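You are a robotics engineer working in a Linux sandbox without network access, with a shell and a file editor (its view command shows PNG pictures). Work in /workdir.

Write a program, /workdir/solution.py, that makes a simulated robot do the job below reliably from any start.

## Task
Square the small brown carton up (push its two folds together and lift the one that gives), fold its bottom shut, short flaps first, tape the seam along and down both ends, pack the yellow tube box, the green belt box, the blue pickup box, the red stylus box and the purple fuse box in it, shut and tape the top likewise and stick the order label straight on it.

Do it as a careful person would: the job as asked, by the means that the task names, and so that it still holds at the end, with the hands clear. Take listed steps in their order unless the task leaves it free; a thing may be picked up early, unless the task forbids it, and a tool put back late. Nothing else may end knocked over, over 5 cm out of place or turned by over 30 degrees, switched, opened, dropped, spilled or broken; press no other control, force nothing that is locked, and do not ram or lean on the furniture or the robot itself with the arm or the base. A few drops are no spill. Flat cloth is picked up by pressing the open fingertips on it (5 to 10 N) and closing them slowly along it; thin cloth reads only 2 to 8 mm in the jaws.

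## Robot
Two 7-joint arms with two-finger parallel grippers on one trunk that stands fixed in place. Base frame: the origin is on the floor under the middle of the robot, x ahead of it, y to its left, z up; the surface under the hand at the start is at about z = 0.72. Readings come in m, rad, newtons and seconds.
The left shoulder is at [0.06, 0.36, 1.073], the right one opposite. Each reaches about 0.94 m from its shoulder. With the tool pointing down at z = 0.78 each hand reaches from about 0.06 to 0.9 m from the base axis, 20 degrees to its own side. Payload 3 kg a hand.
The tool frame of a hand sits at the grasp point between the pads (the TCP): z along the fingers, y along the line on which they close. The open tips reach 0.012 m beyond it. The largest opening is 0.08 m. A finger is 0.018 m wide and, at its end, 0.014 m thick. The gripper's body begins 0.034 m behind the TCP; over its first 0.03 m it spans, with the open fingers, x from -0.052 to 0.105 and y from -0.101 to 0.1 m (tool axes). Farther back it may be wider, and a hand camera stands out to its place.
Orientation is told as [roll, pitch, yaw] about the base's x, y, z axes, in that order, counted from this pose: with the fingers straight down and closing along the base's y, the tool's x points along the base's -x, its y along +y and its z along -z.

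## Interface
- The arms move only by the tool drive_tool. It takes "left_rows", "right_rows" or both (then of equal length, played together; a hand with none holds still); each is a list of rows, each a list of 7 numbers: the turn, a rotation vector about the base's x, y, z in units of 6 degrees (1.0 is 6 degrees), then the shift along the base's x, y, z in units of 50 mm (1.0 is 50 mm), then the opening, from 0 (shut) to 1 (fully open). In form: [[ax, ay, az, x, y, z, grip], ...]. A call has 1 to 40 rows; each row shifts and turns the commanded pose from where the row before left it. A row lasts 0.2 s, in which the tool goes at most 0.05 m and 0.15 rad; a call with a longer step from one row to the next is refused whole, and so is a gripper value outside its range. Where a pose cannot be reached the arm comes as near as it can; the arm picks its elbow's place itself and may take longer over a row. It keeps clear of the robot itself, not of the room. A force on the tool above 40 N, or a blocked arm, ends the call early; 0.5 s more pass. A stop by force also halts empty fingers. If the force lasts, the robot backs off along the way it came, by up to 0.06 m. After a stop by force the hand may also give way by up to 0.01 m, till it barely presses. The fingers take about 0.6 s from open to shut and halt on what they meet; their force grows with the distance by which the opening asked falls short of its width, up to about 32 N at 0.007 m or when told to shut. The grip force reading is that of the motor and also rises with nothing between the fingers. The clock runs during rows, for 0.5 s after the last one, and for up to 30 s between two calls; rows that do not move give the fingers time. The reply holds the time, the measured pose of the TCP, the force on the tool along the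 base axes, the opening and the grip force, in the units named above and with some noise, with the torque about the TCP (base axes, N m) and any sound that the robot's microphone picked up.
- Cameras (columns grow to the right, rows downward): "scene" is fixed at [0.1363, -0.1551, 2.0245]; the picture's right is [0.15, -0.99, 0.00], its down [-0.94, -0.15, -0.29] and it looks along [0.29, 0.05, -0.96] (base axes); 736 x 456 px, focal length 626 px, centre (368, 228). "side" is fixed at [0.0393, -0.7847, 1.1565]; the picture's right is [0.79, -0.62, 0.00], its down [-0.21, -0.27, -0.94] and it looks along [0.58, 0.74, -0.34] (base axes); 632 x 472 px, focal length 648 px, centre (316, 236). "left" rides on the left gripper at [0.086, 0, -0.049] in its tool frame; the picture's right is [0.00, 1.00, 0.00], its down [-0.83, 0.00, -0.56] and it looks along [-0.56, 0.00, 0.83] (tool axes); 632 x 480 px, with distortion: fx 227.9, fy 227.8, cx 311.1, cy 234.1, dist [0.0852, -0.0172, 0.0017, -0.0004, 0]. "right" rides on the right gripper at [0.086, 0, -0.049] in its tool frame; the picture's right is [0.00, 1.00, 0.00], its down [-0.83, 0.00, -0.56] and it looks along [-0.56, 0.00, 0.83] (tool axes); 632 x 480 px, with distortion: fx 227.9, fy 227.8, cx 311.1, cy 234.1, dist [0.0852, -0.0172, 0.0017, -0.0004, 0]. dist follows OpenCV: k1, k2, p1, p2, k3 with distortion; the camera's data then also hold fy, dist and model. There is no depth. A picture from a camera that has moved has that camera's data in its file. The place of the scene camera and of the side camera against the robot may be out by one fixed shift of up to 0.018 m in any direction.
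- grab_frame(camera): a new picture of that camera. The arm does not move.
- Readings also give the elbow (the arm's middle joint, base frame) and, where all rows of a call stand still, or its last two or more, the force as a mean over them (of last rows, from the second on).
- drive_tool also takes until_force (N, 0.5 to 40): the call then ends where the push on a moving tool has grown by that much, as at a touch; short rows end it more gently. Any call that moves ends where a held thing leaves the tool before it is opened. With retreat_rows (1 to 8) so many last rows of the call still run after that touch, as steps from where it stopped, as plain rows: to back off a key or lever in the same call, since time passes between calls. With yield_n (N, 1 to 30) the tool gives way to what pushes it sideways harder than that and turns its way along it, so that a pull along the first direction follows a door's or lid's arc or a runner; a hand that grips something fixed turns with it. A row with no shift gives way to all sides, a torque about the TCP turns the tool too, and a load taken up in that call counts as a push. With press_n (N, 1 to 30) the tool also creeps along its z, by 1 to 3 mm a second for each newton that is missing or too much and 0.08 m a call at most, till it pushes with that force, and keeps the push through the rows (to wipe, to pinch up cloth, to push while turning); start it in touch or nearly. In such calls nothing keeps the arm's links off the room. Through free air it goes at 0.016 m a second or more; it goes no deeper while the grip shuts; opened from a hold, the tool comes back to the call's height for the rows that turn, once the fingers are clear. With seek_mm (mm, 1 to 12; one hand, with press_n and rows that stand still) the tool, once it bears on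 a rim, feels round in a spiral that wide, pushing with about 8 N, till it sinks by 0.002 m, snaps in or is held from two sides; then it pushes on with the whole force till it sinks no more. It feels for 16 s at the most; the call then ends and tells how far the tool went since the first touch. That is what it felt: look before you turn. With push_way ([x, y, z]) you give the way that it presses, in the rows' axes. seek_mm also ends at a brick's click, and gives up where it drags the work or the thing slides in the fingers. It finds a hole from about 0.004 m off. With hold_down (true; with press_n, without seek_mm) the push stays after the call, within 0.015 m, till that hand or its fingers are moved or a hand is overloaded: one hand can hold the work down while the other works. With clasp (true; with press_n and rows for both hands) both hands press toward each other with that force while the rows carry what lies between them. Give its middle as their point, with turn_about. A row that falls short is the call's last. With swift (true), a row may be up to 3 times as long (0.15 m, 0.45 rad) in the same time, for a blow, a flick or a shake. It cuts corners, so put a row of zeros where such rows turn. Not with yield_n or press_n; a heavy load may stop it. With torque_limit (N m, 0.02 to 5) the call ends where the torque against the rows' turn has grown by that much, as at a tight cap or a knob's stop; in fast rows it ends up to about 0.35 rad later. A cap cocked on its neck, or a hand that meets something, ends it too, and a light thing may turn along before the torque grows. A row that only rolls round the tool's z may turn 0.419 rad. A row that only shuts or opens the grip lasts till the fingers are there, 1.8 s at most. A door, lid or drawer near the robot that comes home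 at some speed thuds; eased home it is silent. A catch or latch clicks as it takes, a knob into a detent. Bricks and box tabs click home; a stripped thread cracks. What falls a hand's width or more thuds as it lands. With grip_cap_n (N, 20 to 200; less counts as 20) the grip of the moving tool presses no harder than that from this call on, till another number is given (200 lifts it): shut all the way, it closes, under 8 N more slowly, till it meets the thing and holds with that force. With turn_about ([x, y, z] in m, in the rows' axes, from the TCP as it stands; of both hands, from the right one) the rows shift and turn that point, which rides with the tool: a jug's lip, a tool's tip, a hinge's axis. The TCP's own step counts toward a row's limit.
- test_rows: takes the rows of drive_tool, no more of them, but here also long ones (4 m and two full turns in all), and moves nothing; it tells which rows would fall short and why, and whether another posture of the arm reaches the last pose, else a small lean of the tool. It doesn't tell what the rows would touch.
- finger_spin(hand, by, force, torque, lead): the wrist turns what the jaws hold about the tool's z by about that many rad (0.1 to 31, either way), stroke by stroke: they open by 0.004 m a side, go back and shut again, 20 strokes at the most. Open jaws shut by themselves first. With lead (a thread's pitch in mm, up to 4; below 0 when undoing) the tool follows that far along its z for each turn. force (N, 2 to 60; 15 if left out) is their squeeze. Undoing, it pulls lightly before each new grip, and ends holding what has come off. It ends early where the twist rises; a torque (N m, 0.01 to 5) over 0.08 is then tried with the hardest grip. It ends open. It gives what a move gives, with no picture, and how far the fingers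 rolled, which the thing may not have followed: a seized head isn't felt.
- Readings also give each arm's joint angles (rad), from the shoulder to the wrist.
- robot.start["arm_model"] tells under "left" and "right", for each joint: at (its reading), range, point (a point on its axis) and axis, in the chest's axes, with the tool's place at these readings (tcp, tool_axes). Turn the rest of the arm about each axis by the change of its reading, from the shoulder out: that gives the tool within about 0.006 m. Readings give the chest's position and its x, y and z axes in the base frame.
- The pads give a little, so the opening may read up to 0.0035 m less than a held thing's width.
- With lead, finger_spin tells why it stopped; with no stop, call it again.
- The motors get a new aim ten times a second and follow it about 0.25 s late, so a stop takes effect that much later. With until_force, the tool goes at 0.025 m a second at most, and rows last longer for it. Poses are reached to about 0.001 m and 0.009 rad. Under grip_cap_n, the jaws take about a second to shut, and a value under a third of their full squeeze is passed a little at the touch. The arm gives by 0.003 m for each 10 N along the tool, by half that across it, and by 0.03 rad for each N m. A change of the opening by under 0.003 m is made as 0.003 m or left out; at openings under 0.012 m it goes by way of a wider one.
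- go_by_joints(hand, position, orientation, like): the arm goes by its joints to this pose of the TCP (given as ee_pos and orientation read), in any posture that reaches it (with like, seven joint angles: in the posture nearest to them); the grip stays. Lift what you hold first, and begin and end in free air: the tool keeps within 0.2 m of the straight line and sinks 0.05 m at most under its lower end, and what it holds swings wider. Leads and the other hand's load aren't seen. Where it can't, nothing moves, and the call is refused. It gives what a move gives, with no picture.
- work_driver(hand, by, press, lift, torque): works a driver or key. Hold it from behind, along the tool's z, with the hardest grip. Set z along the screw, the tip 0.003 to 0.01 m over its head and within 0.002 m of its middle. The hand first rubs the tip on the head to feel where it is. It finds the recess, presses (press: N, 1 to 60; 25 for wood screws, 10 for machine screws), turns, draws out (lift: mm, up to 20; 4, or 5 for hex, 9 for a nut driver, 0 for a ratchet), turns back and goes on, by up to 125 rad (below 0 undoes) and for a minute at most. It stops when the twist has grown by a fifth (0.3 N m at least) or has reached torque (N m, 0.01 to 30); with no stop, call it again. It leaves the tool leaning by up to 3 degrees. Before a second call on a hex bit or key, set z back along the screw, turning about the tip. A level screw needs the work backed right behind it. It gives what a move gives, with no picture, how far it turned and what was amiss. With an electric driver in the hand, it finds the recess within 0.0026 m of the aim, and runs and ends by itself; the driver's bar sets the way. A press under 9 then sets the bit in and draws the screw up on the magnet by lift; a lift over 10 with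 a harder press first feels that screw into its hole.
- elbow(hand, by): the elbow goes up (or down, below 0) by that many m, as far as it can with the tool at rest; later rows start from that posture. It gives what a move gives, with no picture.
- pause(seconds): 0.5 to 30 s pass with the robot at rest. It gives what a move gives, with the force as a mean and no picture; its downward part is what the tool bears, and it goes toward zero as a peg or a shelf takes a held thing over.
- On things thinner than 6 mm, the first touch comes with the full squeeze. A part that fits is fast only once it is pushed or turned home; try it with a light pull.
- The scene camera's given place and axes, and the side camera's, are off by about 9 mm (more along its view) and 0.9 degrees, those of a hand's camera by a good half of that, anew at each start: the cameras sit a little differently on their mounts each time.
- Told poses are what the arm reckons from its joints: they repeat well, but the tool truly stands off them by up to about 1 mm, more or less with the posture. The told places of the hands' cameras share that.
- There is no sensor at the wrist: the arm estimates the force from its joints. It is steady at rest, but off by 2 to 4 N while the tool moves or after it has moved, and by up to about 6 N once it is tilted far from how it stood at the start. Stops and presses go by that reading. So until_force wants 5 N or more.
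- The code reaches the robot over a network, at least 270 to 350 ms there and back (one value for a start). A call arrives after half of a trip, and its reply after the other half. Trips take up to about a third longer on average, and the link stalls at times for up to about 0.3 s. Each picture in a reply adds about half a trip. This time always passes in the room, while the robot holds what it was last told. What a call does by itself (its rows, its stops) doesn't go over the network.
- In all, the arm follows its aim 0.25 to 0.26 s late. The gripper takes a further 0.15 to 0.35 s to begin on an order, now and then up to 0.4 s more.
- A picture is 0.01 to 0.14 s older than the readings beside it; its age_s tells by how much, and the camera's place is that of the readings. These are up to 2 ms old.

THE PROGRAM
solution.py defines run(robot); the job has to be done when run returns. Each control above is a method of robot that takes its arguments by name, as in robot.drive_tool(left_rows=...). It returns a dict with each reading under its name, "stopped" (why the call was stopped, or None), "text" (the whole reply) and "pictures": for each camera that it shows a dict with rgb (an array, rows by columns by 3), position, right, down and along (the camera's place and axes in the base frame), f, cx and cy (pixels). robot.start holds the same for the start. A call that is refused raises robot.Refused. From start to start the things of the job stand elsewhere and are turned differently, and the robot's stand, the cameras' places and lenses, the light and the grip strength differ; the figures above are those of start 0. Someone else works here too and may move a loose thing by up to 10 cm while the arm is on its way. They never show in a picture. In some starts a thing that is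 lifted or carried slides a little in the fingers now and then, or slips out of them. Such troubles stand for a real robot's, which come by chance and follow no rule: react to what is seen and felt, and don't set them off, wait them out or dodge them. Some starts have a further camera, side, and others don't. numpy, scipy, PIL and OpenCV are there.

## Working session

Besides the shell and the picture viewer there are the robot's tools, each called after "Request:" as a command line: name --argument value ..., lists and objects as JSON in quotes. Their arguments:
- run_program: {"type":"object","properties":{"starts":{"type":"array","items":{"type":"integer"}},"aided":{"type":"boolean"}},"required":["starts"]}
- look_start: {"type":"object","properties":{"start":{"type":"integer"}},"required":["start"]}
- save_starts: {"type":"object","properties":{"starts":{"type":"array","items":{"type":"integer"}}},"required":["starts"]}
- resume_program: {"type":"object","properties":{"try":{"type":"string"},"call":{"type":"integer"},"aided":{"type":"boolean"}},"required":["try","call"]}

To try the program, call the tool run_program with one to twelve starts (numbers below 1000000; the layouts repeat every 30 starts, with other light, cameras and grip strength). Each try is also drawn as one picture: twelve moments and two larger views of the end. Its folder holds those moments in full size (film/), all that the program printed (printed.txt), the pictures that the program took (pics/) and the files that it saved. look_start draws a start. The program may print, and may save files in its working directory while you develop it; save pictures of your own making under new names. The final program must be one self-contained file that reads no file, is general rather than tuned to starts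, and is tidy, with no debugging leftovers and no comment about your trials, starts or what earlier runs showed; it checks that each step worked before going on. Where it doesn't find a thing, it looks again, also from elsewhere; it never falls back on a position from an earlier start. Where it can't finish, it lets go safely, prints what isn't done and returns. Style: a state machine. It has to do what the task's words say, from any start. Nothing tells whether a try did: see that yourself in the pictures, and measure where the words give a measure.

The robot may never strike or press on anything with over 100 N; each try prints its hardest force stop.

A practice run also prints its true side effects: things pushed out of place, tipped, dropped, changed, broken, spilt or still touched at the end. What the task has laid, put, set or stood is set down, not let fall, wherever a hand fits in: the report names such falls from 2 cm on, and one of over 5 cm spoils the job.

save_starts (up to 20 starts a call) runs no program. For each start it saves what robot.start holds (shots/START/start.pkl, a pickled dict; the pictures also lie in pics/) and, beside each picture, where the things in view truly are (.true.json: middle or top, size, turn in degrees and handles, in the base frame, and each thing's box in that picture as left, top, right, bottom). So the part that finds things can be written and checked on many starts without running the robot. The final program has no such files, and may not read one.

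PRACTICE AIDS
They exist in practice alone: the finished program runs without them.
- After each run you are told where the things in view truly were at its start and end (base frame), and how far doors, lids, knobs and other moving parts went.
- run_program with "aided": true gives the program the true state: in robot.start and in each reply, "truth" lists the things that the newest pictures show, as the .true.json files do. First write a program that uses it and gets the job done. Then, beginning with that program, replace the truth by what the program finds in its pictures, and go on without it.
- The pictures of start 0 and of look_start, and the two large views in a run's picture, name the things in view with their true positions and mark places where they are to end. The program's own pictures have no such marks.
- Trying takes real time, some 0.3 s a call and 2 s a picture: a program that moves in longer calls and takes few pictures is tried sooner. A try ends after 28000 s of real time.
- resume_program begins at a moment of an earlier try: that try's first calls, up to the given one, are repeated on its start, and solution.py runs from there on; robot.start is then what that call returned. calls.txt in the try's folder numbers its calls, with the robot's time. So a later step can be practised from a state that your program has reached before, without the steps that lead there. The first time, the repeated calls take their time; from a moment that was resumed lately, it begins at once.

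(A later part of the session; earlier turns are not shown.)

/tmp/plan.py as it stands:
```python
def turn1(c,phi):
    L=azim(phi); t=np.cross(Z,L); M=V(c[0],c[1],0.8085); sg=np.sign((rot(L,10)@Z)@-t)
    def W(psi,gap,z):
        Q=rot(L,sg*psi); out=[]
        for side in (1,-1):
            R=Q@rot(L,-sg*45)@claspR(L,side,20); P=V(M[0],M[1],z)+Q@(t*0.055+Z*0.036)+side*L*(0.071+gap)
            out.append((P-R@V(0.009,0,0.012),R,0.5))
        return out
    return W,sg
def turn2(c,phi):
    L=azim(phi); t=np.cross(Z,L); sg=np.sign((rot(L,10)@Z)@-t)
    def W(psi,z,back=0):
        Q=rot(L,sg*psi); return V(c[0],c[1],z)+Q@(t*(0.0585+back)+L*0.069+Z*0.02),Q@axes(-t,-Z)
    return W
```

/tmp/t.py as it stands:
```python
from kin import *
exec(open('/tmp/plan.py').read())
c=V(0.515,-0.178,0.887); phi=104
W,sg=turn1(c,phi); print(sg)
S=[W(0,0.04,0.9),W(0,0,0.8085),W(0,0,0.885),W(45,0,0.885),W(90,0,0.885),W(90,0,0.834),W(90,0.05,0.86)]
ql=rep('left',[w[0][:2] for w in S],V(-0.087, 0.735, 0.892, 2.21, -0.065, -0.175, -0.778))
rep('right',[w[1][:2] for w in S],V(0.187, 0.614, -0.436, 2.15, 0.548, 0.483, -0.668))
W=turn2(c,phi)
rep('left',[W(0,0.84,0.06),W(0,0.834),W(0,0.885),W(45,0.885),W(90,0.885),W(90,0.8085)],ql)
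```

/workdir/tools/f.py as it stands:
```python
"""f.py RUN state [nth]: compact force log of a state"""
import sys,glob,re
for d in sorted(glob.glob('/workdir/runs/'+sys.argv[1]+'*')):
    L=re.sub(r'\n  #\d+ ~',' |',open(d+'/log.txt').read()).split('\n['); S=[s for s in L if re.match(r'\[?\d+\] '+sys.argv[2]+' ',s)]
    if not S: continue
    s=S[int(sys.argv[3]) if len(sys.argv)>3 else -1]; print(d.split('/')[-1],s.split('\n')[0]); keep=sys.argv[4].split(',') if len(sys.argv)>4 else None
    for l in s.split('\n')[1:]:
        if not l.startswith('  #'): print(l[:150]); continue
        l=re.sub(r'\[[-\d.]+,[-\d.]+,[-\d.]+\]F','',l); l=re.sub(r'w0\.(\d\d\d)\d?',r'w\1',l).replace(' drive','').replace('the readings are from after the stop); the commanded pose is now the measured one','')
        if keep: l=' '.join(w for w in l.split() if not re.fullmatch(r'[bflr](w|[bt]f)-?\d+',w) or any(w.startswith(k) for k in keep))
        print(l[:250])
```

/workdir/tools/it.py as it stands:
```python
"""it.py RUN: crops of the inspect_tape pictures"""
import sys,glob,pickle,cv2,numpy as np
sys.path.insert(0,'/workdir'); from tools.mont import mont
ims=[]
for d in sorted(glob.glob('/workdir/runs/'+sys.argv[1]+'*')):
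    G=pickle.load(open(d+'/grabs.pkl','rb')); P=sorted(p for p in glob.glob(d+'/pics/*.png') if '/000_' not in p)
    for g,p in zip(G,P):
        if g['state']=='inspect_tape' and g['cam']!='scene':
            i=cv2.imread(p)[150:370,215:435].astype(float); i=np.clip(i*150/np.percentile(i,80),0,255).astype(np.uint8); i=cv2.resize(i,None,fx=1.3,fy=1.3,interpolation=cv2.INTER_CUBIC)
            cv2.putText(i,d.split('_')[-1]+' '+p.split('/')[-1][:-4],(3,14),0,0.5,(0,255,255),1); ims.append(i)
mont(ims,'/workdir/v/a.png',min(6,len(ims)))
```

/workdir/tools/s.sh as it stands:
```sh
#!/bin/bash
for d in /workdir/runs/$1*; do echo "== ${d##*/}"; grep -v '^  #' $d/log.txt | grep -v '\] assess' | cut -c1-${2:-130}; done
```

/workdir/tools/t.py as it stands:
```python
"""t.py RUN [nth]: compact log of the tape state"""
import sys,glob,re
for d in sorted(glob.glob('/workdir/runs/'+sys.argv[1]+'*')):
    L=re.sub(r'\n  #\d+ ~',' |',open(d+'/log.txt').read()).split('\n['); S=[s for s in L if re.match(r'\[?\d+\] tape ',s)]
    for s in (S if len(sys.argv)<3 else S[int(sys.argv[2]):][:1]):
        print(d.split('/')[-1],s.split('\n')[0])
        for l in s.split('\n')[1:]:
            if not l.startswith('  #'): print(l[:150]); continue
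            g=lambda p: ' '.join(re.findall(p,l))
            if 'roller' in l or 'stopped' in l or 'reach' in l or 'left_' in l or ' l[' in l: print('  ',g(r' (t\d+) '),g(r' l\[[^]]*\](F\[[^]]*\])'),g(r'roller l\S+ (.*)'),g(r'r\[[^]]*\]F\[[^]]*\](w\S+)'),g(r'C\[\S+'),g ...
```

Request:
run_program --starts '[1,3,26,4,42]' --aided true

```text
start 1: the program ran to its end; ended at 162 s after 62 calls; force stops 1, the hardest at 40 N; side effects: none; picture: runs/060_start1/film.png
truly, at the start (base frame, m): small brown carton middle [0.635, 0.118, 0.732], turned -90.0 degrees; yellow tube box middle [0.857, 0.286, 0.742], turned 63.0 degrees; small brown carton inside top [0.598, 0.117, 0.801], turned -90.0 degrees; green belt box middle [0.705, 0.305, 0.741], turned -90.0 degrees; blue pickup box middle [0.538, 0.398, 0.745], turned 97.0 degrees; red stylus box middle [0.62, 0.27, 0.743], turned -90.0 degrees; purple fuse box middle [0.562, 0.3, 0.741], turned -116.0 degrees; order label middle [0.723, -0.208, 0.805], turned -90.0 degrees; small brown carton back bottom flap middle [0.557, -0.017, 0.74], turned to 0.0 degrees (shut 90.0, open 0.0); small brown carton right bottom flap middle [0.561, -0.05, 0.734], turned to -0.0 degrees (shut 90.0, open 0.0); small brown carton back wall middle [0.635, -0.017, 0.74], turned to 178.0 degrees (shut 90.0, open 0.0); small brown carton front bottom flap middle [0.557, 0.118, 0.732], turned to 0.0 degrees (shut 90.0, open 0.0); small brown carton left bottom flap middle [0.561, 0.15, 0.738], turned to 0.0 degrees (shut 90.0, open 0.0); packing job board middle [0.66, 0.0, 0.725], turned -90.0 degrees; small brown carton back top flap middle [0.713, -0.017, 0.74], turned to 0.0 degrees (shut 90.0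, open 0.0); small brown carton left wall middle [0.635, 0.15, 0.738], turned to 2.0 degrees (shut 90.0, open 0.0)
truly, at the end (base frame, m): small brown carton middle [0.628, -0.038, 0.841], turned -5.0 degrees; yellow tube box middle [0.857, 0.286, 0.742], turned 64.0 degrees; small brown carton inside top [0.634, 0.031, 0.879], turned -5.0 degrees; green belt box middle [0.705, 0.305, 0.741], turned -90.0 degrees; blue pickup box middle [0.538, 0.399, 0.745], turned 96.0 degrees; red stylus box middle [0.62, 0.27, 0.743], turned -90.0 degrees; purple fuse box middle [0.562, 0.3, 0.741], turned -116.0 degrees; order label middle [0.723, -0.208, 0.805], turned -90.0 degrees; small brown carton front bottom flap middle [0.631, -0.004, 0.884], turned to 90.3 degrees (shut 90.0, open 0.0); small brown carton back bottom flap middle [0.644, 0.065, 0.884], turned to 90.3 degrees (shut 90.0, open 0.0); small brown carton back wall middle [0.647, 0.099, 0.841], turned to 92.8 degrees (shut 90.0, open 0.0); small brown carton left bottom flap middle [0.57, 0.035, 0.881], turned to 90.0 degrees (shut 90.0, open 0.0); small brown carton right bottom flap middle [0.705, 0.026, 0.881], turned to 90.0 degrees (shut 90.0, open 0.0); small brown carton right wall middle [0.739, 0.022, 0.841], turned to 87.2 degrees (shut 90.0, open 0.0); small brown carton left wall middle [0.536, 0.039, 0.841], turned to 87.2 degrees (shut 90.0, open 0.0); small brown carton front top flap middle [0.628, -0.038, 0.764], turned to 0.7 degrees (shut 90.0, open 0.0)
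truly, parts that move: small brown carton back bottom flap turns from 90 (shut) to 0 (open) degrees: 0 at the start, -1.5 to 90.3 on the way, 90.3 at the end; small brown carton right bottom flap turns from 90 (shut) to 0 (open) degrees: -0 at the start, -0 to 90 on the way, 90 at the end; small brown carton back wall turns from 90 (shut) to 0 (open) degrees: 178 at the start, 55.5 to 178 on the way, 92.8 at the end; small brown carton front bottom flap turns from 90 (shut) to 0 (open) degrees: 0 at the start, 0 to 90.3 on the way, 90.3 at the end; small brown carton left bottom flap turns from 90 (shut) to 0 (open) degrees: 0 at the start, 0 to 90 on the way, 90 at the end; small brown carton back top flap turns from 90 (shut) to 0 (open) degrees: 0 at the start, 0 to 2 on the way, 1.7 at the end; small brown carton left wall turns from 90 (shut) to 0 (open) degrees: 2 at the start, 2 to 124.5 on the way, 87.2 at the end; small brown carton left top flap turns from 90 (shut) to 0 (open) degrees: 0 at the start, 0 to 0 on the way, 0 at the end
In 'tape': stopped in row 13 (right hand): the force on the tool passed its limit at 40 N (the readings are from after the stop); the commanded pose is now the measured one

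start 3: the program ran to its end; ended at 204 s after 77 calls; force stops 1, the hardest at 42 N; side effects: none; picture: runs/060_start3/film.png
truly, at the start (base frame, m): small brown carton middle [0.435, 0.068, 0.732], turned -90.0 degrees; yellow tube box middle [0.585, 0.255, 0.747], turned -90.0 degrees; small brown carton inside top [0.398, 0.067, 0.801], turned -90.0 degrees; green belt box middle [0.505, 0.255, 0.741], turned -90.0 degrees; blue pickup box middle [0.366, 0.329, 0.747], turned 95.0 degrees; red stylus box middle [0.651, 0.192, 0.733], turned 96.0 degrees; purple fuse box middle [0.34, 0.255, 0.741], turned -90.0 degrees; order label middle [0.523, -0.258, 0.805], turned -90.0 degrees; small brown carton back wall middle [0.435, -0.067, 0.74], turned to 178.0 degrees (shut 90.0, open 0.0); small brown carton back bottom flap middle [0.357, -0.067, 0.74], turned to 0.0 degrees (shut 90.0, open 0.0); small brown carton back top flap middle [0.513, -0.067, 0.74], turned to 0.0 degrees (shut 90.0, open 0.0); packing job board middle [0.46, -0.05, 0.725], turned -90.0 degrees; small brown carton front bottom flap middle [0.357, 0.068, 0.732], turned to 0.0 degrees (shut 90.0, open 0.0); small brown carton left wall middle [0.435, 0.1, 0.738], turned to 2.0 degrees (shut 90.0, open 0.0); small brown carton left bottom flap middle [0.361, 0.1, 0.738], turned to 0.0 degrees (shut 90.0, open 0.0); small brown carton front top flap middle [0.513, 0.068, 0.732], turned to 0.0 degrees (shut 90.0, open 0.0)
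truly, at the end (base frame, m): small brown carton middle [0.498, -0.009, 0.841], turned 34.0 degrees; yellow tube box middle [0.585, 0.255, 0.747], turned -90.0 degrees; small brown carton inside top [0.459, 0.048, 0.879], turned 34.0 degrees; green belt box middle [0.505, 0.255, 0.741], turned -90.0 degrees; blue pickup box middle [0.366, 0.329, 0.747], turned 95.0 degrees; red stylus box middle [0.726, 0.218, 0.733], turned 92.0 degrees; purple fuse box middle [0.34, 0.255, 0.741], turned -90.0 degrees; order label middle [0.523, -0.258, 0.805], turned -90.0 degrees; small brown carton front bottom flap middle [0.479, 0.02, 0.884], turned to 90.3 degrees (shut 90.0, open 0.0); small brown carton back bottom flap middle [0.445, 0.081, 0.884], turned to 90.3 degrees (shut 90.0, open 0.0); small brown carton back wall middle [0.425, 0.109, 0.841], turned to 92.8 degrees (shut 90.0, open 0.0); small brown carton left bottom flap middle [0.407, 0.011, 0.881], turned to 90.0 degrees (shut 90.0, open 0.0); small brown carton right bottom flap middle [0.517, 0.089, 0.881], turned to 90.0 degrees (shut 90.0, open 0.0); small brown carton left wall middle [0.378, -0.007, 0.841], turned to 87.2 degrees (shut 90.0, open 0.0); small brown carton right wall middle [0.546, 0.108, 0.841], turned to 87.2 degrees (shut 90.0, open 0.0); small brown carton front top flap middle [0.498, -0.008, 0.764], turned to 1.5 degrees (shut 90.0, open 0.0)
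truly, parts that move: small brown carton back wall turns from 90 (shut) to 0 (open) degrees: 178 at the start, 55.1 to 178 on the way, 92.8 at the end; small brown carton back bottom flap turns from 90 (shut) to 0 (open) degrees: 0 at the start, -1.4 to 90.3 on the way, 90.3 at the end; small brown carton back top flap turns from 90 (shut) to 0 (open) degrees: 0 at the start, 0 to 1.9 on the way, 1.9 at the end; small brown carton front bottom flap turns from 90 (shut) to 0 (open) degrees: 0 at the start, 0 to 90.4 on the way, 90.3 at the end; small brown carton left wall turns from 90 (shut) to 0 (open) degrees: 2 at the start, 2 to 124.9 on the way, 87.2 at the end; small brown carton left bottom flap turns from 90 (shut) to 0 (open) degrees: 0 at the start, 0 to 90.4 on the way, 90 at the end; small brown carton front top flap turns from 90 (shut) to 0 (open) degrees: 0 at the start, -0.1 to 1.5 on the way, 1.5 at the end; small brown carton left top flap turns from 90 (shut) to 0 (open) degrees: 0 at the start, 0 to 0 on the way, 0 at the end
In 'clear': the red stylus box is not between the fingers
In 'tape': stopped in row 11 (right hand): the force on the tool passed its limit at 42 N (the readings are from after the stop); the commanded pose is now the measured one
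While withdrawing: a pose was out of reach

start 26: the program ran to its end; ended at 210 s after 67 calls; force stops 0; side effects: none; picture: runs/060_start26/film.png
truly, at the start (base frame, m): small brown carton middle [0.535, 0.118, 0.732], turned -90.0 degrees; yellow tube box middle [0.685, 0.305, 0.747], turned -90.0 degrees; small brown carton inside top [0.498, 0.117, 0.801], turned -90.0 degrees; green belt box middle [0.605, 0.305, 0.741], turned -90.0 degrees; blue pickup box middle [0.469, 0.373, 0.747], turned 79.0 degrees; red stylus box middle [0.759, 0.277, 0.733], turned 56.0 degrees; purple fuse box middle [0.44, 0.305, 0.741], turned -90.0 degrees; order label middle [0.623, -0.208, 0.805], turned -90.0 degrees; label feeder middle [0.661, -0.208, 0.767], turned -90.0 degrees; carton leaflet middle [0.833, 0.0, 0.853], turned -90.0 degrees; small brown carton right top flap middle [0.609, -0.05, 0.734], turned to -0.0 degrees (shut 90.0, open 0.0); small brown carton back top flap middle [0.613, -0.017, 0.74], turned to 0.0 degrees (shut 90.0, open 0.0); small brown carton right wall middle [0.535, -0.05, 0.734], turned to 2.0 degrees (shut 90.0, open 0.0); small brown carton back wall middle [0.535, -0.017, 0.74], turned to 178.0 degrees (shut 90.0, open 0.0); packing job board middle [0.56, 0.0, 0.725], turned -90.0 degrees; small brown carton left bottom flap middle [0.461, 0.15, 0.738], turned to 0.0 degrees (shut 90.0, open 0.0)
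truly, at the end (base frame, m): small brown carton middle [0.544, -0.033, 0.841], turned 17.0 degrees; yellow tube box middle [0.685, 0.305, 0.747], turned -90.0 degrees; small brown carton inside top [0.524, 0.034, 0.879], turned 17.0 degrees; green belt box middle [0.605, 0.305, 0.741], turned -90.0 degrees; blue pickup box middle [0.469, 0.373, 0.747], turned 79.0 degrees; red stylus box middle [0.759, 0.277, 0.733], turned 56.0 degrees; purple fuse box middle [0.44, 0.305, 0.741], turned -90.0 degrees; order label middle [0.623, -0.208, 0.805], turned -90.0 degrees; small brown carton back bottom flap middle [0.521, 0.069, 0.884], turned to 90.3 degrees (shut 90.0, open 0.0); small brown carton front bottom flap middle [0.534, 0.0, 0.884], turned to 90.3 degrees (shut 90.0, open 0.0); small brown carton left bottom flap middle [0.463, 0.014, 0.881], turned to 90.0 degrees (shut 90.0, open 0.0); small brown carton back wall middle [0.511, 0.102, 0.841], turned to 92.8 degrees (shut 90.0, open 0.0); small brown carton right bottom flap middle [0.592, 0.055, 0.881], turned to 90.0 degrees (shut 90.0, open 0.0); small brown carton left wall middle [0.43, 0.006, 0.841], turned to 87.2 degrees (shut 90.0, open 0.0); small brown carton right wall middle [0.625, 0.064, 0.841], turned to 87.2 degrees (shut 90.0, open 0.0); small brown carton back top flap middle [0.511, 0.102, 0.764], turned to 0.7 degrees (shut 90.0, open 0.0)
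truly, parts that move: small brown carton right top flap turns from 90 (shut) to 0 (open) degrees: -0 at the start, -0 to -0 on the way, 0 at the end; small brown carton back top flap turns from 90 (shut) to 0 (open) degrees: 0 at the start, 0 to 1.3 on the way, 0.7 at the end; small brown carton right wall turns from 90 (shut) to 0 (open) degrees: 2 at the start, 2 to 124.9 on the way, 87.2 at the end; small brown carton back wall turns from 90 (shut) to 0 (open) degrees: 178 at the start, 55.1 to 178 on the way, 92.8 at the end; small brown carton left bottom flap turns from 90 (shut) to 0 (open) degrees: 0 at the start, 0 to 90.2 on the way, 90 at the end; small brown carton front bottom flap turns from 90 (shut) to 0 (open) degrees: 0 at the start, 0 to 90.4 on the way, 90.3 at the end; small brown carton left wall turns from 90 (shut) to 0 (open) degrees: 2 at the start, 2 to 124.9 on the way, 87.2 at the end; small brown carton back bottom flap turns from 90 (shut) to 0 (open) degrees: 0 at the start, -1.5 to 90.3 on the way, 90.3 at the end

start 4: the program ran to its end; ended at 213 s after 80 calls; force stops 0; side effects: none; picture: runs/060_start4/film.png
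truly, at the start (base frame, m): small brown carton middle [0.602, -0.055, 0.732], turned -91.0 degrees; yellow tube box middle [0.735, 0.155, 0.747], turned -90.0 degrees; small brown carton inside top [0.565, -0.054, 0.801], turned -91.0 degrees; green belt box middle [0.655, 0.155, 0.741], turned -90.0 degrees; blue pickup box middle [0.614, 0.253, 0.744], turned -42.0 degrees; red stylus box middle [0.501, 0.077, 0.743], turned 102.0 degrees; purple fuse box middle [0.514, 0.135, 0.741], turned -13.0 degrees; order label middle [0.673, -0.358, 0.805], turned -90.0 degrees; small brown carton back bottom flap middle [0.523, -0.188, 0.74], turned to 0.0 degrees (shut 90.0, open 0.0); small brown carton right bottom flap middle [0.526, -0.221, 0.734], turned to -0.0 degrees (shut 90.0, open 0.0); small brown carton back wall middle [0.6, -0.189, 0.74], turned to 178.0 degrees (shut 90.0, open 0.0); small brown carton right wall middle [0.6, -0.222, 0.734], turned to 2.0 degrees (shut 90.0, open 0.0); packing job board middle [0.61, -0.15, 0.725], turned -90.0 degrees; small brown carton front bottom flap middle [0.525, -0.053, 0.732], turned to 0.0 degrees (shut 90.0, open 0.0); small brown carton back top flap middle [0.678, -0.19, 0.74], turned to 0.0 degrees (shut 90.0, open 0.0); small brown carton right top flap middle [0.673, -0.223, 0.734], turned to -0.0 degrees (shut 90.0, open 0.0)
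truly, at the end (base frame, m): small brown carton middle [0.573, -0.127, 0.841], turned 9.0 degrees; yellow tube box middle [0.735, 0.155, 0.747], turned -90.0 degrees; small brown carton inside top [0.563, -0.059, 0.879], turned 9.0 degrees; green belt box middle [0.655, 0.155, 0.741], turned -90.0 degrees; blue pickup box middle [0.614, 0.254, 0.744], turned -42.0 degrees; red stylus box middle [0.509, 0.309, 0.733], turned 90.0 degrees; purple fuse box middle [0.514, 0.135, 0.741], turned -13.0 degrees; order label middle [0.673, -0.358, 0.805], turned -90.0 degrees; small brown carton back bottom flap middle [0.564, -0.023, 0.884], turned to 90.3 degrees (shut 90.0, open 0.0); small brown carton front bottom flap middle [0.568, -0.093, 0.884], turned to 90.3 degrees (shut 90.0, open 0.0); small brown carton back wall middle [0.559, 0.011, 0.841], turned to 92.9 degrees (shut 90.0, open 0.0); small brown carton left bottom flap middle [0.499, -0.07, 0.881], turned to 90.0 degrees (shut 90.0, open 0.0); small brown carton right bottom flap middle [0.632, -0.047, 0.881], turned to 90.0 degrees (shut 90.0, open 0.0); small brown carton left wall middle [0.465, -0.073, 0.841], turned to 87.1 degrees (shut 90.0, open 0.0); small brown carton right wall middle [0.667, -0.043, 0.841], turned to 87.1 degrees (shut 90.0, open 0.0); small brown carton back top flap middle [0.559, 0.01, 0.764], turned to 0.9 degrees (shut 90.0, open 0.0)
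truly, parts that move: small brown carton back bottom flap turns from 90 (shut) to 0 (open) degrees: 0 at the start, -1.5 to 90.4 on the way, 90.3 at the end; small brown carton right bottom flap turns from 90 (shut) to 0 (open) degrees: -0 at the start, -0 to 91.5 on the way, 90 at the end; small brown carton back wall turns from 90 (shut) to 0 (open) degrees: 178 at the start, 55.5 to 178 on the way, 92.9 at the end; small brown carton right wall turns from 90 (shut) to 0 (open) degrees: 2 at the start, 2 to 124.5 on the way, 87.1 at the end; small brown carton front bottom flap turns from 90 (shut) to 0 (open) degrees: 0 at the start, 0 to 90.4 on the way, 90.3 at the end; small brown carton back top flap turns from 90 (shut) to 0 (open) degrees: 0 at the start, 0 to 1.1 on the way, 0.9 at the end; small brown carton right top flap turns from 90 (shut) to 0 (open) degrees: -0 at the start, -0 to -0 on the way, 0 at the end; small brown carton left bottom flap turns from 90 (shut) to 0 (open) degrees: 0 at the start, 0 to 91.6 on the way, 90 at the end

start 42: the program ran to its end; ended at 243 s after 88 calls; force stops 1, the hardest at 40 N; side effects: none; picture: runs/060_start42/film.png
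truly, at the start (base frame, m): small brown carton middle [0.578, 0.109, 0.732], turned -91.0 degrees; yellow tube box middle [0.73, 0.295, 0.747], turned -91.0 degrees; small brown carton inside top [0.541, 0.109, 0.801], turned -91.0 degrees; green belt box middle [0.65, 0.296, 0.741], turned -91.0 degrees; blue pickup box middle [0.566, 0.342, 0.747], turned -91.0 degrees; red stylus box middle [0.727, 0.093, 0.743], turned -122.0 degrees; purple fuse box middle [0.485, 0.297, 0.741], turned -91.0 degrees; order label middle [0.662, -0.218, 0.805], turned -91.0 degrees; label feeder middle [0.7, -0.218, 0.767], turned -91.0 degrees; small brown carton right top flap middle [0.65, -0.059, 0.734], turned to -0.0 degrees (shut 90.0, open 0.0); small brown carton back top flap middle [0.654, -0.027, 0.74], turned to 0.0 degrees (shut 90.0, open 0.0); small brown carton right wall middle [0.576, -0.059, 0.734], turned to 2.0 degrees (shut 90.0, open 0.0); small brown carton back wall middle [0.576, -0.026, 0.74], turned to 178.0 degrees (shut 90.0, open 0.0); red tape gun middle [0.599, -0.344, 0.759], turned 179.0 degrees; packing job board middle [0.602, -0.009, 0.725], turned -91.0 degrees; small brown carton right bottom flap middle [0.502, -0.058, 0.734], turned to -0.0 degrees (shut 90.0, open 0.0)
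truly, at the end (base frame, m): small brown carton middle [0.577, -0.044, 0.841], turned 7.0 degrees; yellow tube box middle [0.73, 0.295, 0.747], turned -91.0 degrees; small brown carton inside top [0.569, 0.025, 0.879], turned 7.0 degrees; green belt box middle [0.65, 0.296, 0.741], turned -91.0 degrees; blue pickup box middle [0.566, 0.342, 0.747], turned -91.0 degrees; red stylus box middle [0.69, 0.449, 0.733], turned 180.0 degrees; purple fuse box middle [0.485, 0.297, 0.741], turned -91.0 degrees; order label middle [0.662, -0.218, 0.805], turned -91.0 degrees; small brown carton front bottom flap middle [0.573, -0.01, 0.884], turned to 90.3 degrees (shut 90.0, open 0.0); small brown carton back bottom flap middle [0.571, 0.06, 0.884], turned to 90.3 degrees (shut 90.0, open 0.0); small brown carton left bottom flap middle [0.505, 0.016, 0.881], turned to 90.0 degrees (shut 90.0, open 0.0); small brown carton back wall middle [0.567, 0.094, 0.841], turned to 92.9 degrees (shut 90.0, open 0.0); small brown carton right bottom flap middle [0.639, 0.034, 0.881], turned to 90.0 degrees (shut 90.0, open 0.0); small brown carton left wall middle [0.471, 0.013, 0.841], turned to 87.1 degrees (shut 90.0, open 0.0); small brown carton right wall middle [0.673, 0.037, 0.841], turned to 87.1 degrees (shut 90.0, open 0.0); small brown carton front top flap middle [0.577, -0.044, 0.764], turned to 0.4 degrees (shut 90.0, open 0.0)
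truly, parts that move: small brown carton right top flap turns from 90 (shut) to 0 (open) degrees: -0 at the start, -0 to 0.1 on the way, 0.1 at the end; small brown carton back top flap turns from 90 (shut) to 0 (open) degrees: 0 at the start, 0 to 1.6 on the way, 1.5 at the end; small brown carton right wall turns from 90 (shut) to 0 (open) degrees: 2 at the start, 2 to 111.1 on the way, 87.1 at the end; small brown carton back wall turns from 90 (shut) to 0 (open) degrees: 178 at the start, 68.9 to 178 on the way, 92.9 at the end; small brown carton right bottom flap turns from 90 (shut) to 0 (open) degrees: -0 at the start, -0 to 90.6 on the way, 90 at the end; small brown carton left bottom flap turns from 90 (shut) to 0 (open) degrees: 0 at the start, 0 to 90.1 on the way, 90 at the end; small brown carton front bottom flap turns from 90 (shut) to 0 (open) degrees: 0 at the start, -0.1 to 90.4 on the way, 90.3 at the end; small brown carton left wall turns from 90 (shut) to 0 (open) degrees: 2 at the start, 2 to 111.1 on the way, 87.1 at the end
In 'square': stopped in row 29 (right hand): the force on the tool passed its limit at 40 N (the readings are from after the stop); the commanded pose is now the measured one
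```

```bash
cd /workdir; python3 tools/t.py 060 | cut -c1-150; python3 tools/it.py 060
```

```text
060_start1 8] tape t=104 inverted 0.603 0.031 y86.0 s3 [90 90 89 90]
   t107 F[-4,0,10]   C[0.628,-0.039,0.841]y-5t90   
   t123  n-0.4 u51.3 Fn2.9 Fz0.5 Tz0.11 gun[28,-18,15] w0.0218 C[0.629,-0.039,0.841]y-5t90   
   t125  n-136.0 u40.3 Fn3.3 Fz1.4 Tz-0.20 gun[28,-18,14] w0.0218 C[0.629,-0.039,0.841]y-5t90   
  slide [ 27.7 -17.7  14.5] 47 47
   t129   w0.0263 C[0.629,-0.039,0.841]y-5t90 rip, rip  stopped in row 13 (right hand): the force on the tool passed its li 
  TROUBLE stopped in row 13 (right hand): the force on the tool passed its limit at 40 N (the readings are from after the stop); the commanded pose is
   t148 F[-1,-1,0]   C[0.628,-0.038,0.841]y-5t90   
060_start26 8] tape t=114 inverted 0.506 0.027 y106.0 s3 [90 90 90 90]
   t117 F[-2,2,11]   C[0.545,-0.033,0.841]y17t90   
   t134  n-0.4 u52.3 Fn-0.2 Fz-5.0 Tz0.16 gun[29,-18,14] w0.022 C[0.545,-0.033,0.841]y17t90   
   t138  n-136.2 u41.8 Fn-1.6 Fz-6.2 Tz0.22 gun[28,-18,14] w0.022 C[0.545,-0.033,0.841]y17t90   
  slide [ 28.4 -17.6  14.5] 48 48
   t142  n-115.8 u-36.2 Fn-9.3 Fz-7.0 Tz-0.79 gun[27,-21,15] w0.0239 C[0.545,-0.033,0.841]y17t90 rip   
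   t147  n-66.8 u14.4 Fn-2.6 Fz4.9 Tz0.30 gun[30,-18,15] w0.022 C[0.545,-0.033,0.841]y17t90 rip, rip, rip   
   t154 F[0,6,14] n37.4 u14.4 Fn-2.8 Fz7.9 Tz0.32 gun[29,-18,15] w0.022 C[0.545,-0.033,0.841]y17t90 rip   
   t161  n123.1 u-7.4 Fn-1.2 Fz-4.7 Tz0.39 gun[30,-17,15] w0.022 C[0.545,-0.033,0.841]y17t90 rip   
   t165  n105.8 u-53.9 Fn0.1 Fz-4.2 Tz0.48 gun[30,-17,16] w0.022 C[0.545,-0.033,0.841]y17t90   
   t168  n116.5 u-61.8 Fn-1.6 Fz-4.0 Tz0.56 gun[29,-17,16] w0.022 C[0.545,-0.033,0.841]y17t90   
   t170  n159.7 u101.9 Fn-0.1 Fz-7.3 Tz0.25 gun[30,-17,15] w0.022 C[0.545,-0.033,0.841]y17t90 snap   
   t173 F[0,6,1] n-1.6 u52.6 Fn0.6 Fz-4.3 Tz0.26 gun[29,-17,15] w0.022 C[0.544,-0.033,0.841]y17t90   
   t175 F[2,4,-2]   C[0.544,-0.033,0.841]y17t90   
060_start3 10] tape t=140 inverted 0.437 0.029 y125.0 s3 [90 90 90 90]
   t143 F[-2,-2,13]   C[0.5,-0.01,0.841]y35t90   
   t160  n1.6 u51.9 Fn-1.1 Fz-2.0 Tz0.06 gun[27,-17,15] w0.0219 C[0.501,-0.01,0.841]y35t90   
   t162  n-133.6 u41.7 Fn-1.8 Fz-1.9 Tz0.07 gun[27,-17,15] w0.0219 C[0.501,-0.01,0.841]y35t90   
  slide [ 26.7 -17.2  15. ] 61 61
   t166   w0.026 C[0.5,-0.009,0.841]y35t90 rip, rip  stopped in row 11 (right hand): the force on the tool passed its li 
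  TROUBLE stopped in row 11 (right hand): the force on the tool passed its limit at 42 N (the readings are from after the stop); the commanded pose is
   t173   w0.0239 C[0.5,-0.011,0.841]y34t90 snap   right hand out of reach, approached as far as the arm can: row 33 (row 33: joint 4, 6 at its end (1
   t178 F[2,2,1]   C[0.498,-0.009,0.841]y34t90   
   t181   w0.034 C[0.498,-0.009,0.841]y34t90   right hand out of reach, approached as far as the arm can: row 10 (row 10: joint 6 at its end (1 is at 
060_start4 10] tape t=136 inverted 0.552 -0.061 y98.0 s3 [90 90 90 90]
   t140 F[-4,2,12]   C[0.572,-0.128,0.841]y8t90   
   t155  n0.4 u50.4 Fn-0.6 Fz-5.7 Tz-0.20 gun[28,-18,15] w0.0218 C[0.573,-0.128,0.841]y8t90   
   t157  n-135.0 u41.0 Fn0.1 Fz-5.6 Tz-0.38 gun[27,-18,14] w0.0218 C[0.573,-0.128,0.841]y8t90   
  slide [ 27.5 -17.9  13.9] 63 63
   t162  n-111.6 u-36.6 Fn-7.2 Fz-5.6 Tz-1.11 gun[26,-21,14] w0.0235 C[0.573,-0.128,0.841]y8t90 rip   
   t167  n-65.0 u15.2 Fn-4.0 Fz13.8 Tz-0.13 gun[30,-18,15] w0.0218 C[0.573,-0.128,0.841]y8t90 rip, rip   
   t174 F[1,1,12] n40.5 u15.1 Fn-2.3 Fz15.4 Tz0.10 gun[30,-18,15] w0.0218 C[0.573,-0.128,0.841]y8t90 rip   
   t180  n122.3 u-8.1 Fn-1.8 Fz-5.8 Tz0.06 gun[37,-17,14] w0.0218 C[0.573,-0.128,0.841]y8t90 rip   right hand out of reach, approached as far as the a
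   t183  n108.7 u-56.2 Fn1.5 Fz-3.2 Tz0.43 gun[36,-17,14] w0.0221 C[0.573,-0.128,0.841]y8t90 rip   
   t186  n117.9 u-60.3 Fn-0.3 Fz-5.3 Tz0.01 gun[37,-17,14] w0.0221 C[0.573,-0.128,0.841]y8t90   
   t189  n160.6 u106.2 Fn-2.4 Fz-6.6 Tz-0.13 gun[36,-18,15] w0.0218 C[0.573,-0.128,0.841]y8t90 snap   
   t191 F[3,0,0] n1.1 u57.6 Fn-2.6 Fz-4.4 Tz-0.18 gun[36,-17,14] w0.0218 C[0.573,-0.127,0.841]y9t90   
   t193 F[2,2,-1]   C[0.573,-0.127,0.841]y9t90   
060_start42 12] tape t=161 inverted 0.542 0.020 y97.0 s3 [90 90 90 90]
   t164 F[-4,-1,16]   C[0.577,-0.046,0.841]y7t90   
   t181  n1.1 u51.8 Fn1.0 Fz-4.0 Tz0.14 gun[28,-18,13] w0.0219 C[0.578,-0.046,0.841]y7t90   
   t184  n-136.0 u41.1 Fn1.3 Fz-2.2 Tz0.12 gun[28,-18,14] w0.0219 C[0.578,-0.046,0.841]y7t90   
  slide [ 28.4 -17.9  13.7] 71 71
   t189  n-116.7 u-37.2 Fn-6.5 Fz-5.8 Tz-1.14 gun[27,-23,15] w0.0246 C[0.578,-0.046,0.842]y7t90 rip   
   t193  n-66.3 u15.5 Fn-3.3 Fz9.8 Tz0.45 gun[31,-18,15] w0.0219 C[0.578,-0.046,0.841]y7t90 rip, rip   
   t200 F[1,-3,13] n38.0 u15.5 Fn-0.7 Fz12.2 Tz0.45 gun[31,-18,15] w0.0219 C[0.577,-0.046,0.841]y7t90 rip   
   t208  n124.0 u-7.6 Fn-0.7 Fz-1.9 Tz0.28 gun[30,-17,15] w0.0219 C[0.577,-0.045,0.841]y7t90 rip   
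   t212  n106.8 u-53.3 Fn0.6 Fz-2.6 Tz0.22 gun[30,-17,16] w0.0219 C[0.577,-0.045,0.841]y7t90   
   t215  n116.9 u-62.1 Fn0.7 Fz-2.0 Tz0.34 gun[30,-17,15] w0.0219 C[0.577,-0.045,0.841]y7t90   
   t217  n159.0 u101.4 Fn1.8 Fz-3.9 Tz0.38 gun[30,-18,15] w0.0219 C[0.577,-0.045,0.841]y7t90 snap   
   t220 F[1,-3,2] n0.5 u52.8 Fn1.9 Fz-1.6 Tz0.46 gun[30,-17,15] w0.0219 C[0.577,-0.044,0.841]y7t90   
   t222 F[0,-3,1]   C[0.577,-0.044,0.841]y7t90   
```

View /workdir/v/a.png

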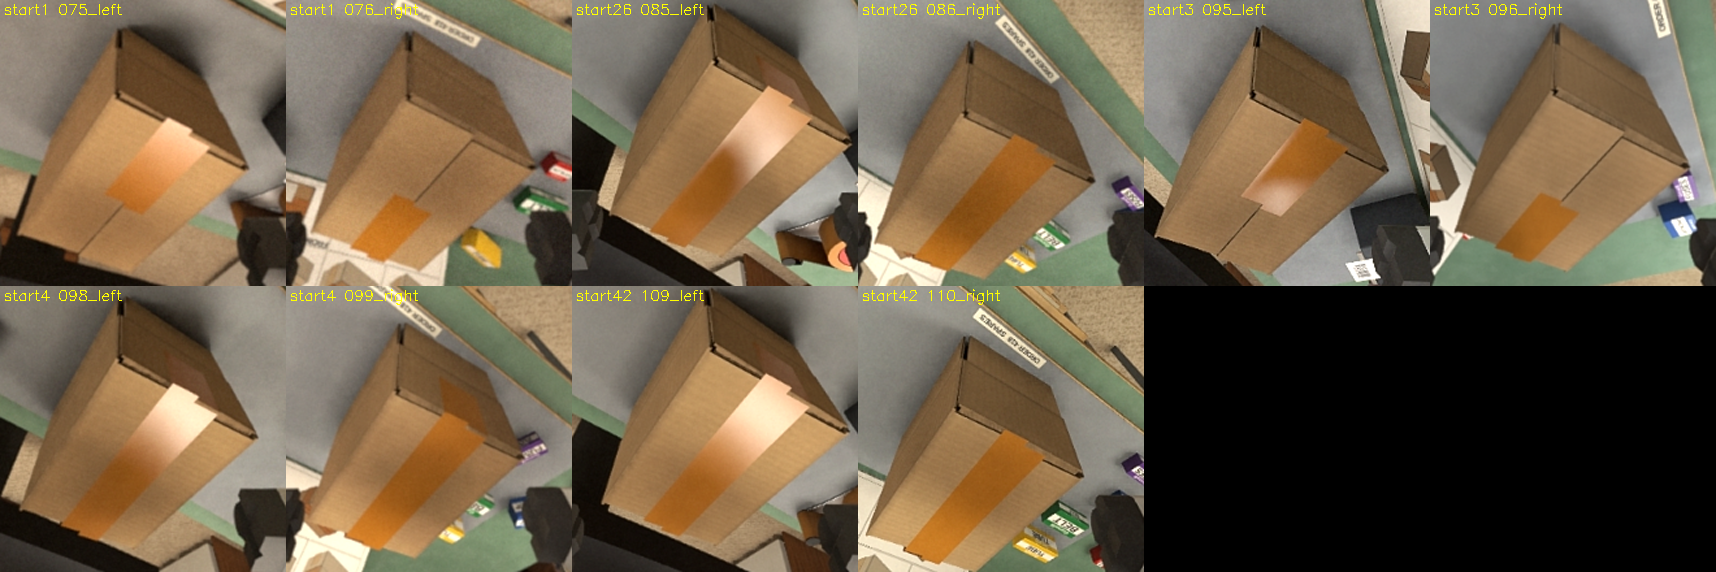

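```bash
cd /workdir; grep -h -o "t[0-9]* drive.\{0,60\}right hand out of reach.\{0,170\}" runs/060_start{3,4}/log.txt | cut -c1-330; python3 tools/f.py 060_start42 square 0 | cut -c1-230; python3 tools/f.py 060_start42 square 1 | cut -c1-230; tools/s.sh 060_start42; cat dev/kin.py | head -60
```

```text
t173 drive r[0.4869,-0.3695,0.9523]F[1,-3,-5]w0.0239  right hand out of reach, approached as far as the arm can: row 33 (row 33: joint 4, 6 at its end (1 is at the shoulder); short by 0.012 m and 0.0 rad) heard: snap C[0.5,-0.011,0.841]y34t90 bbf9
t181 drive r[0.4523,-0.3693,1.0496]F[2,-4,0]w0.034  right hand out of reach, approached as far as the arm can: row 10 (row 10: joint 6 at its end (1 is at the shoulder); short by 0.0 m and 0.105 rad) C[0.498,-0.009,0.841]y34t90 bbf90 bw93 fbf90 
t180 drive r[0.2982,-0.1082,0.9846]F[2,2,-6]w0.0218  right hand out of reach, approached as far as the arm can: row 22 (row 22: joint 4, 7 at its end (1 is at the shoulder); short by 0.007 m and 0.035 rad) heard: rip C[0.573,-0.128,0.841]y8t90 bb
060_start42 3] square t=39 lying 0.577 0.042 y-1.0 s88 [0 0 0 0]
  #29 t47 l[1,-1,2]w0.0 r[-2,-3,1]w079  C[0.578,0.109,0.732]y-91t0 bbf0 bw178 ltf0 lw2 rbf-0 rtf-0 rw2 | le[0.9,1.5,0.0][0.1,-0.2,-0.2] re[1.0,-1.3,0.0][-0.3,0.2,-0.1]
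  #30 t53 l[0,0,1]w0.0 r[0,-3,0]w079 stopped in row 29 (right hand): the force on the tool passed its limit at 40 N ( C[0.583,0.057,0.736]y-92t2 bbf0 btf0 bw129 lbf0 ltf0 lw51 rbf-0 rw51
  TROUBLE stopped in row 29 (right hand): the force on the tool passed its limit at 40 N (the readings are from after the stop); the commanded pose is
  #31 t59 l[1,-2,1]w0.01  C[0.582,0.097,0.732]y-91t0 bbf0 btf0 bw162 rbf0 rtf0 rw18 | le[-0.9,-2.3,1.6][-0.2,0.5,-0.4]
  #32 t62 r[0,1,0]w079  C[0.582,0.097,0.732]y-91t0 bbf0 btf0 bw162 lbf0 ltf0 lw18 rbf0 rw18 | re[0.0,-1.2,1.1][0.5,-0.2,0.2]
060_start42 5] square t=65 lying 0.581 0.033 y-1.0 s72 [0 0 0 0]
  #37 t73 l[1,-2,1]w0.0 r[2,-2,1]w079  C[0.582,0.097,0.732]y-91t0 bbf0 bw162 lbf0 ltf0 lw18 rbf0 rtf0 rw18 | le[0.0,-0.4,0.2][-0.3,0.1,0.4] re[0.6,0.4,1.3][-0.2,0.4,-0.0]
  #38 t82 l[0,-3,1]w0.0 r[1,0,10]w079  C[0.582,0.012,0.732]y-91t0 bbf0 btf0 bw69 lbf0 lw111 rbf0 rtf0 rw111
  #39 t91 l[0,-3,2]w0.0 r[1,0,0]w079  C[0.582,0.012,0.732]y-91t0 bbf0 btf0 bw95 lbf0 ltf0 lw85 rbf0 rw85 | le[-0.5,-0.2,-0.0][-0.3,0.3,0.1] re[1.3,0.6,1.5][-0.0,0.5,0.1]
== 060_start42
[0] survey t=0 None
[1] clear t=12 lying 0.577 0.042 y-1.0 s88 [0 0 0 0]
[3] square t=39 lying 0.577 0.042 y-1.0 s88 [0 0 0 0]
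  TROUBLE stopped in row 29 (right hand): the force on the tool passed its limit at 40 N (the readings are from after the stop); t
[5] square t=65 lying 0.581 0.033 y-1.0 s72 [0 0 0 0]
[7] stand t=100 lying 0.582 0.006 y-1.0 s5 [0 0 0 0]
[9] fold_short t=124 inverted 0.543 0.015 y101.0 s8 [0 0 0 0]
[11] fold_long t=141 inverted 0.543 0.019 y96.0 s3 [59 62 -1  0]
[12] tape t=161 inverted 0.542 0.020 y97.0 s3 [90 90 90 90]
  slide [ 28.4 -17.9  13.7] 71 71
[13] inspect_tape t=236 inverted 0.542 0.020 y97.0 s3 [90 90 90 90]
  tape {'name': 'red tape gun', 'centre': [0.598, -0.348, 0.759]}
[14] tip_over t=243 inverted 0.572 0.025 y97.0 s3 [90 90 90 90]
END t=243
import pickle, sys
sys.path.insert(0,'/workdir/dev')
from lib import *
AM=pickle.load(open('/workdir/shots/0/start.pkl','rb'))['arm_model']
CH=V(0,0,1.0731)
def rodr(a,t):
    K=np.array([[0,-a[2],a[1]],[a[2],0,-a[0]],[-a[1],a[0],0]]); return np.eye(3)+math.sin(t)*K+(1-math.cos(t))*K@K
class Arm:
    def __init__(s,h):
        m=AM[h]; s.h=h; s.at=np.array(m['at']); s.P=np.array(m['point'])+CH; s.A=np.array([unit(a) for a in m['axis']])
        s.tcp=np.array(m['tcp'])+CH; s.R=Rot.from_matrix(np.array(m['tool_axes']).T).as_matrix(); s.rng=np.array(m['range'])
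    def fk(s,q):
        R=np.eye(3); t=np.zeros(3); P=[];A=[]
        for i in range(7):
            P.append(R@s.P[i]+t); A.append(R@s.A[i])
            Ri=rodr(s.A[i],q[i]-s.at[i]); t=t+R@(s.P[i]-Ri@s.P[i]); R=R@Ri
        return R@s.tcp+t,R@s.R,np.array(P),np.array(A)
    def ik(s,p,R,q,it=60,k=0.06):
        q=np.array(q,float); mid=s.rng.mean(1); half=(s.rng[:,1]-s.rng[:,0])/2
        for n in range(it):
            pc,Rc,P,A=s.fk(q); e=np.r_[p-pc,0.3*rotvec(R@Rc.T)]
            J=np.vstack([np.cross(A,pc-P).T,0.3*A.T])
            Ji=J.T@np.linalg.inv(J@J.T+4e-4*np.eye(6))
            u=(q-mid)/half; g=-(u**7)*4-0.1*u
            N=np.linalg.svd(J)[2][-1]
            dq=Ji@e+N*np.clip((N@g)*k,-0.03,0.03)*(n<it-4)
            dq*=min(1,0.15/(np.abs(dq).max()+1e-9))
            q=np.clip(q+dq,s.rng[:,0],s.rng[:,1])
        pc,Rc,P,A=s.fk(q)
        return q,np.linalg.norm(p-pc)+0.3*np.linalg.norm(rotvec(R@Rc.T))
    def margin(s,q): 
        m=np.minimum(q-s.rng[:,0],s.rng[:,1]-q); return m.min(),int(m.argmin())+1
    def path(s,W,q=None,it=14):
        q=s.at.copy() if q is None else q; out=[]
        p0,R0_,_,_=s.fk(q)
        for p,R in W:
            a=rotvec(R@R0_.T); n=max(1,math.ceil(max(np.linalg.norm(p-p0)/0.06,np.linalg.norm(a)/0.3))); worst=0; wm=(9,0)
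            for k in range(1,n+1):
                q,e=s.ik(p0+(p-p0)*k/n,Rot.from_rotvec(a*k/n).as_matrix()@R0_,q,it); worst=max(worst,e); wm=min(wm,s.margin(q))
            out.append((q,worst,wm)); p0,R0_=p,R
        return out
ARM={h:Arm(h) for h in ('left','right')}
def rep(h,W,q=None):
    o=ARM[h].path(W,q)
    for (p,R),(q,e,m) in zip(W,o):
        print(h[0],np.round(p,3),'z',np.round(R[:,2],2),'x',np.round(R[:,0],2),'err %.3f marg %.2f j%d'%(e,*m),'q',np.round(q,2))
    return o[-1][0]
```

```bash
cd /workdir; cat dev/h_rehearse.py; grep -h "^  #" runs/060_start3/log.txt | sed -n '/t160/p' | cut -c1-200
```

```text
# ---- dev: rehearsal with test_rows
class RecArms(Arms):
    def __init__(s):
        s.aim={'left':Pose(vec(0.44,0.14,1.06),downward(-X),0.08),'right':Pose(vec(0.44,-0.32,1.06),downward(-X),0.08)}; s.W=[]; s.tag=''
    def width(s,h): return 0.0032 if h=='left' else 0.022
    def settle(s,*h): pass
    def unwind(s,h,pose,like=None): s.move(**{h:[pose]})
    heard='rip'
    def travel(s,left=None,right=None): s.move(left and [left],right and [right])
    def move(s,left=None,right=None,**o):
        for a,b in itertools.zip_longest(left or [],right or []):
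            for h,x in (('left',a),('right',b)):
                if x: s.aim[h]=x.but(opening=x.opening if x.opening is not None else s.aim[h].opening)
            s.W.append((s.tag,s.aim['left'],s.aim['right']))
class FakeEyes:
    def look(s,*c): return []
    def find_carton(s,v,e,b): return e
    def find_gun(s,v,b): return Block(b.point(0.038,-0.319,0.044),np.eye(3))
    def find_label(s,v,b): return Block(b.point(0.063,-0.208,0.075),np.eye(3))
    def taped(s,*a): return True
    def labelled(s,*a): return True
def record(B,dx,dy,phi):
    j=Job.__new__(Job); j.arms=RecArms(); j.eyes=FakeEyes(); j.board=Block(vec(*B,0.73),np.eye(3)); j.boxes={}; j.packed=[]; j.done=set(); j.gun_home=None
    j.workplace=lambda po: Carton(po,B[0]+dx,B[1]+dy,phi)
    j.carton=Carton('lying',B[0]-0.025,B[1]+0.016,0,5)
    def do(*names):
        for n in names: j.arms.tag=n+('T' if j.carton.posture=='upright' else ''); getattr(j,n)()
    do('assess','stand','assess','fold_short','assess','fold_long','tape','inspect_tape','tip_over','set_upright','assess','spread','assess')
    j.arms.tag='pack'; j.arms.move(right=[lookout(j.carton,-1,0.25)])
    for it in list(ITEMS.values())[1:4]:
        r=packing_reach(it); p=Pose(j.carton.point(it.left,r),downward(j.carton.near*-np.sign(r)))
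        j.arms.move([Pose(vec(B[0],B[1]+0.3,0.95),downward(Y)),p.at_height(0.94),p.at_height(0.787),p.at_height(0.96)])
    j.packed=list(ITEMS)
    do('assess','fold_short','assess','fold_long','tape','inspect_tape','label','inspect_label')
    return j.arms.W
def rehearse(robot,arms,W,tags):
    ks=[k for k,w in enumerate(W) if w[0] in tags]; k0=ks[0]
    pts=[(k-k0,W[k][1],W[k][2]) for k in [k0-1]+ks]
    if tags[0].startswith('tape'): pts=[(-2,W[k0-1][1]+Z*0.1,W[k0-1][2])]+pts[:38]
    for tol in (0.001,0.01,0.02,0.03,0.045,0.06):
        now=dict(arms.aim); rows={h:[] for h in HANDS}; lab=[]
        for n,(k,*g) in enumerate(pts):
            legs={h:Leg(h,now[h],x) for h,x in zip(HANDS,g)}
            size=max(np.linalg.norm(l.shift)+0.15*np.linalg.norm(l.swing+l.rest) for l in legs.values())
            if size<tol: continue
            c=2 if any(l.swing.any() for l in legs.values()) else 1
            for h,l in legs.items(): rows[h]+=l.rows(c,0); now[h]=l.goal
            lab+=[k]*c
        if len(lab)<=40: break
    try: t=robot.test_rows(left_rows=rows['left'],right_rows=rows['right'])['text']
    except robot.Refused as e: return 'REFUSED '+str(e)[:100]
    if 'fall short' not in t: return None
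    import re
    t=re.sub(r'; no clear posture[^)]*|; another posture[^)]*| \(1 is at the shoulder\)| hand would fall short','',t.replace('\n',' '))
    t=re.sub(r'row ((\d+, )*\d+)',lambda m:'@'+','.join(str(lab[int(x)-1]) for x in m.group(1).split(', ')),t)
    return t[:260]
def run(robot):
    import time
    j=Job(robot); arms=j.arms; F=open('log.txt','w')
    arms.move([Pose(vec(0.44, 0.14, 1.06), downward(-X), OPEN)],[Pose(vec(0.44, -0.32, 1.06), downward(-X), OPEN)]); t0=time.time()
    for B in BS:
        j.board=Block(vec(*B,0.73),np.eye(3)); c=j.workplace('upright')
        arms.travel(lookout(c,1),lookout(c,-1))
        cand=(B,c.x-B[0],c.y-B[1],c.yaw); W=record(*cand); print('B',B,'cand',np.round(cand[1:],3),file=F)
        for tags in STEPTAGS:
            r=rehearse(robot,arms,W,tags)
            if r: print('   ',tags[0],r,flush=True,file=F)
    print('real',time.time()-t0)
BS=[(.46,-.05),(.46,-.1),(.51,0),(.51,-.1),(.51,-.2),(.56,0),(.56,-.1),(.56,-.2),(.61,0),(.61,-.15),(.66,0),(.66,-.1),(.66,-.2)]
STEPTAGS=(('fold_short',),('fold_long',),('tape',),('inspect_tape',),('tip_over',),('set_upright',),('spreadT',),('pack',),('fold_shortT',),('fold_longT',),('tapeT',),('inspect_tapeT',),('labelT',))
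  #59 t160 drive r[0.5994,-0.144,1.1083]F[2,-1,-2]w0.0219  C[0.501,-0.01,0.841]y35t90 bbf90 bw93 fbf90 lbf90 ltf0 lw87 rbf90
```

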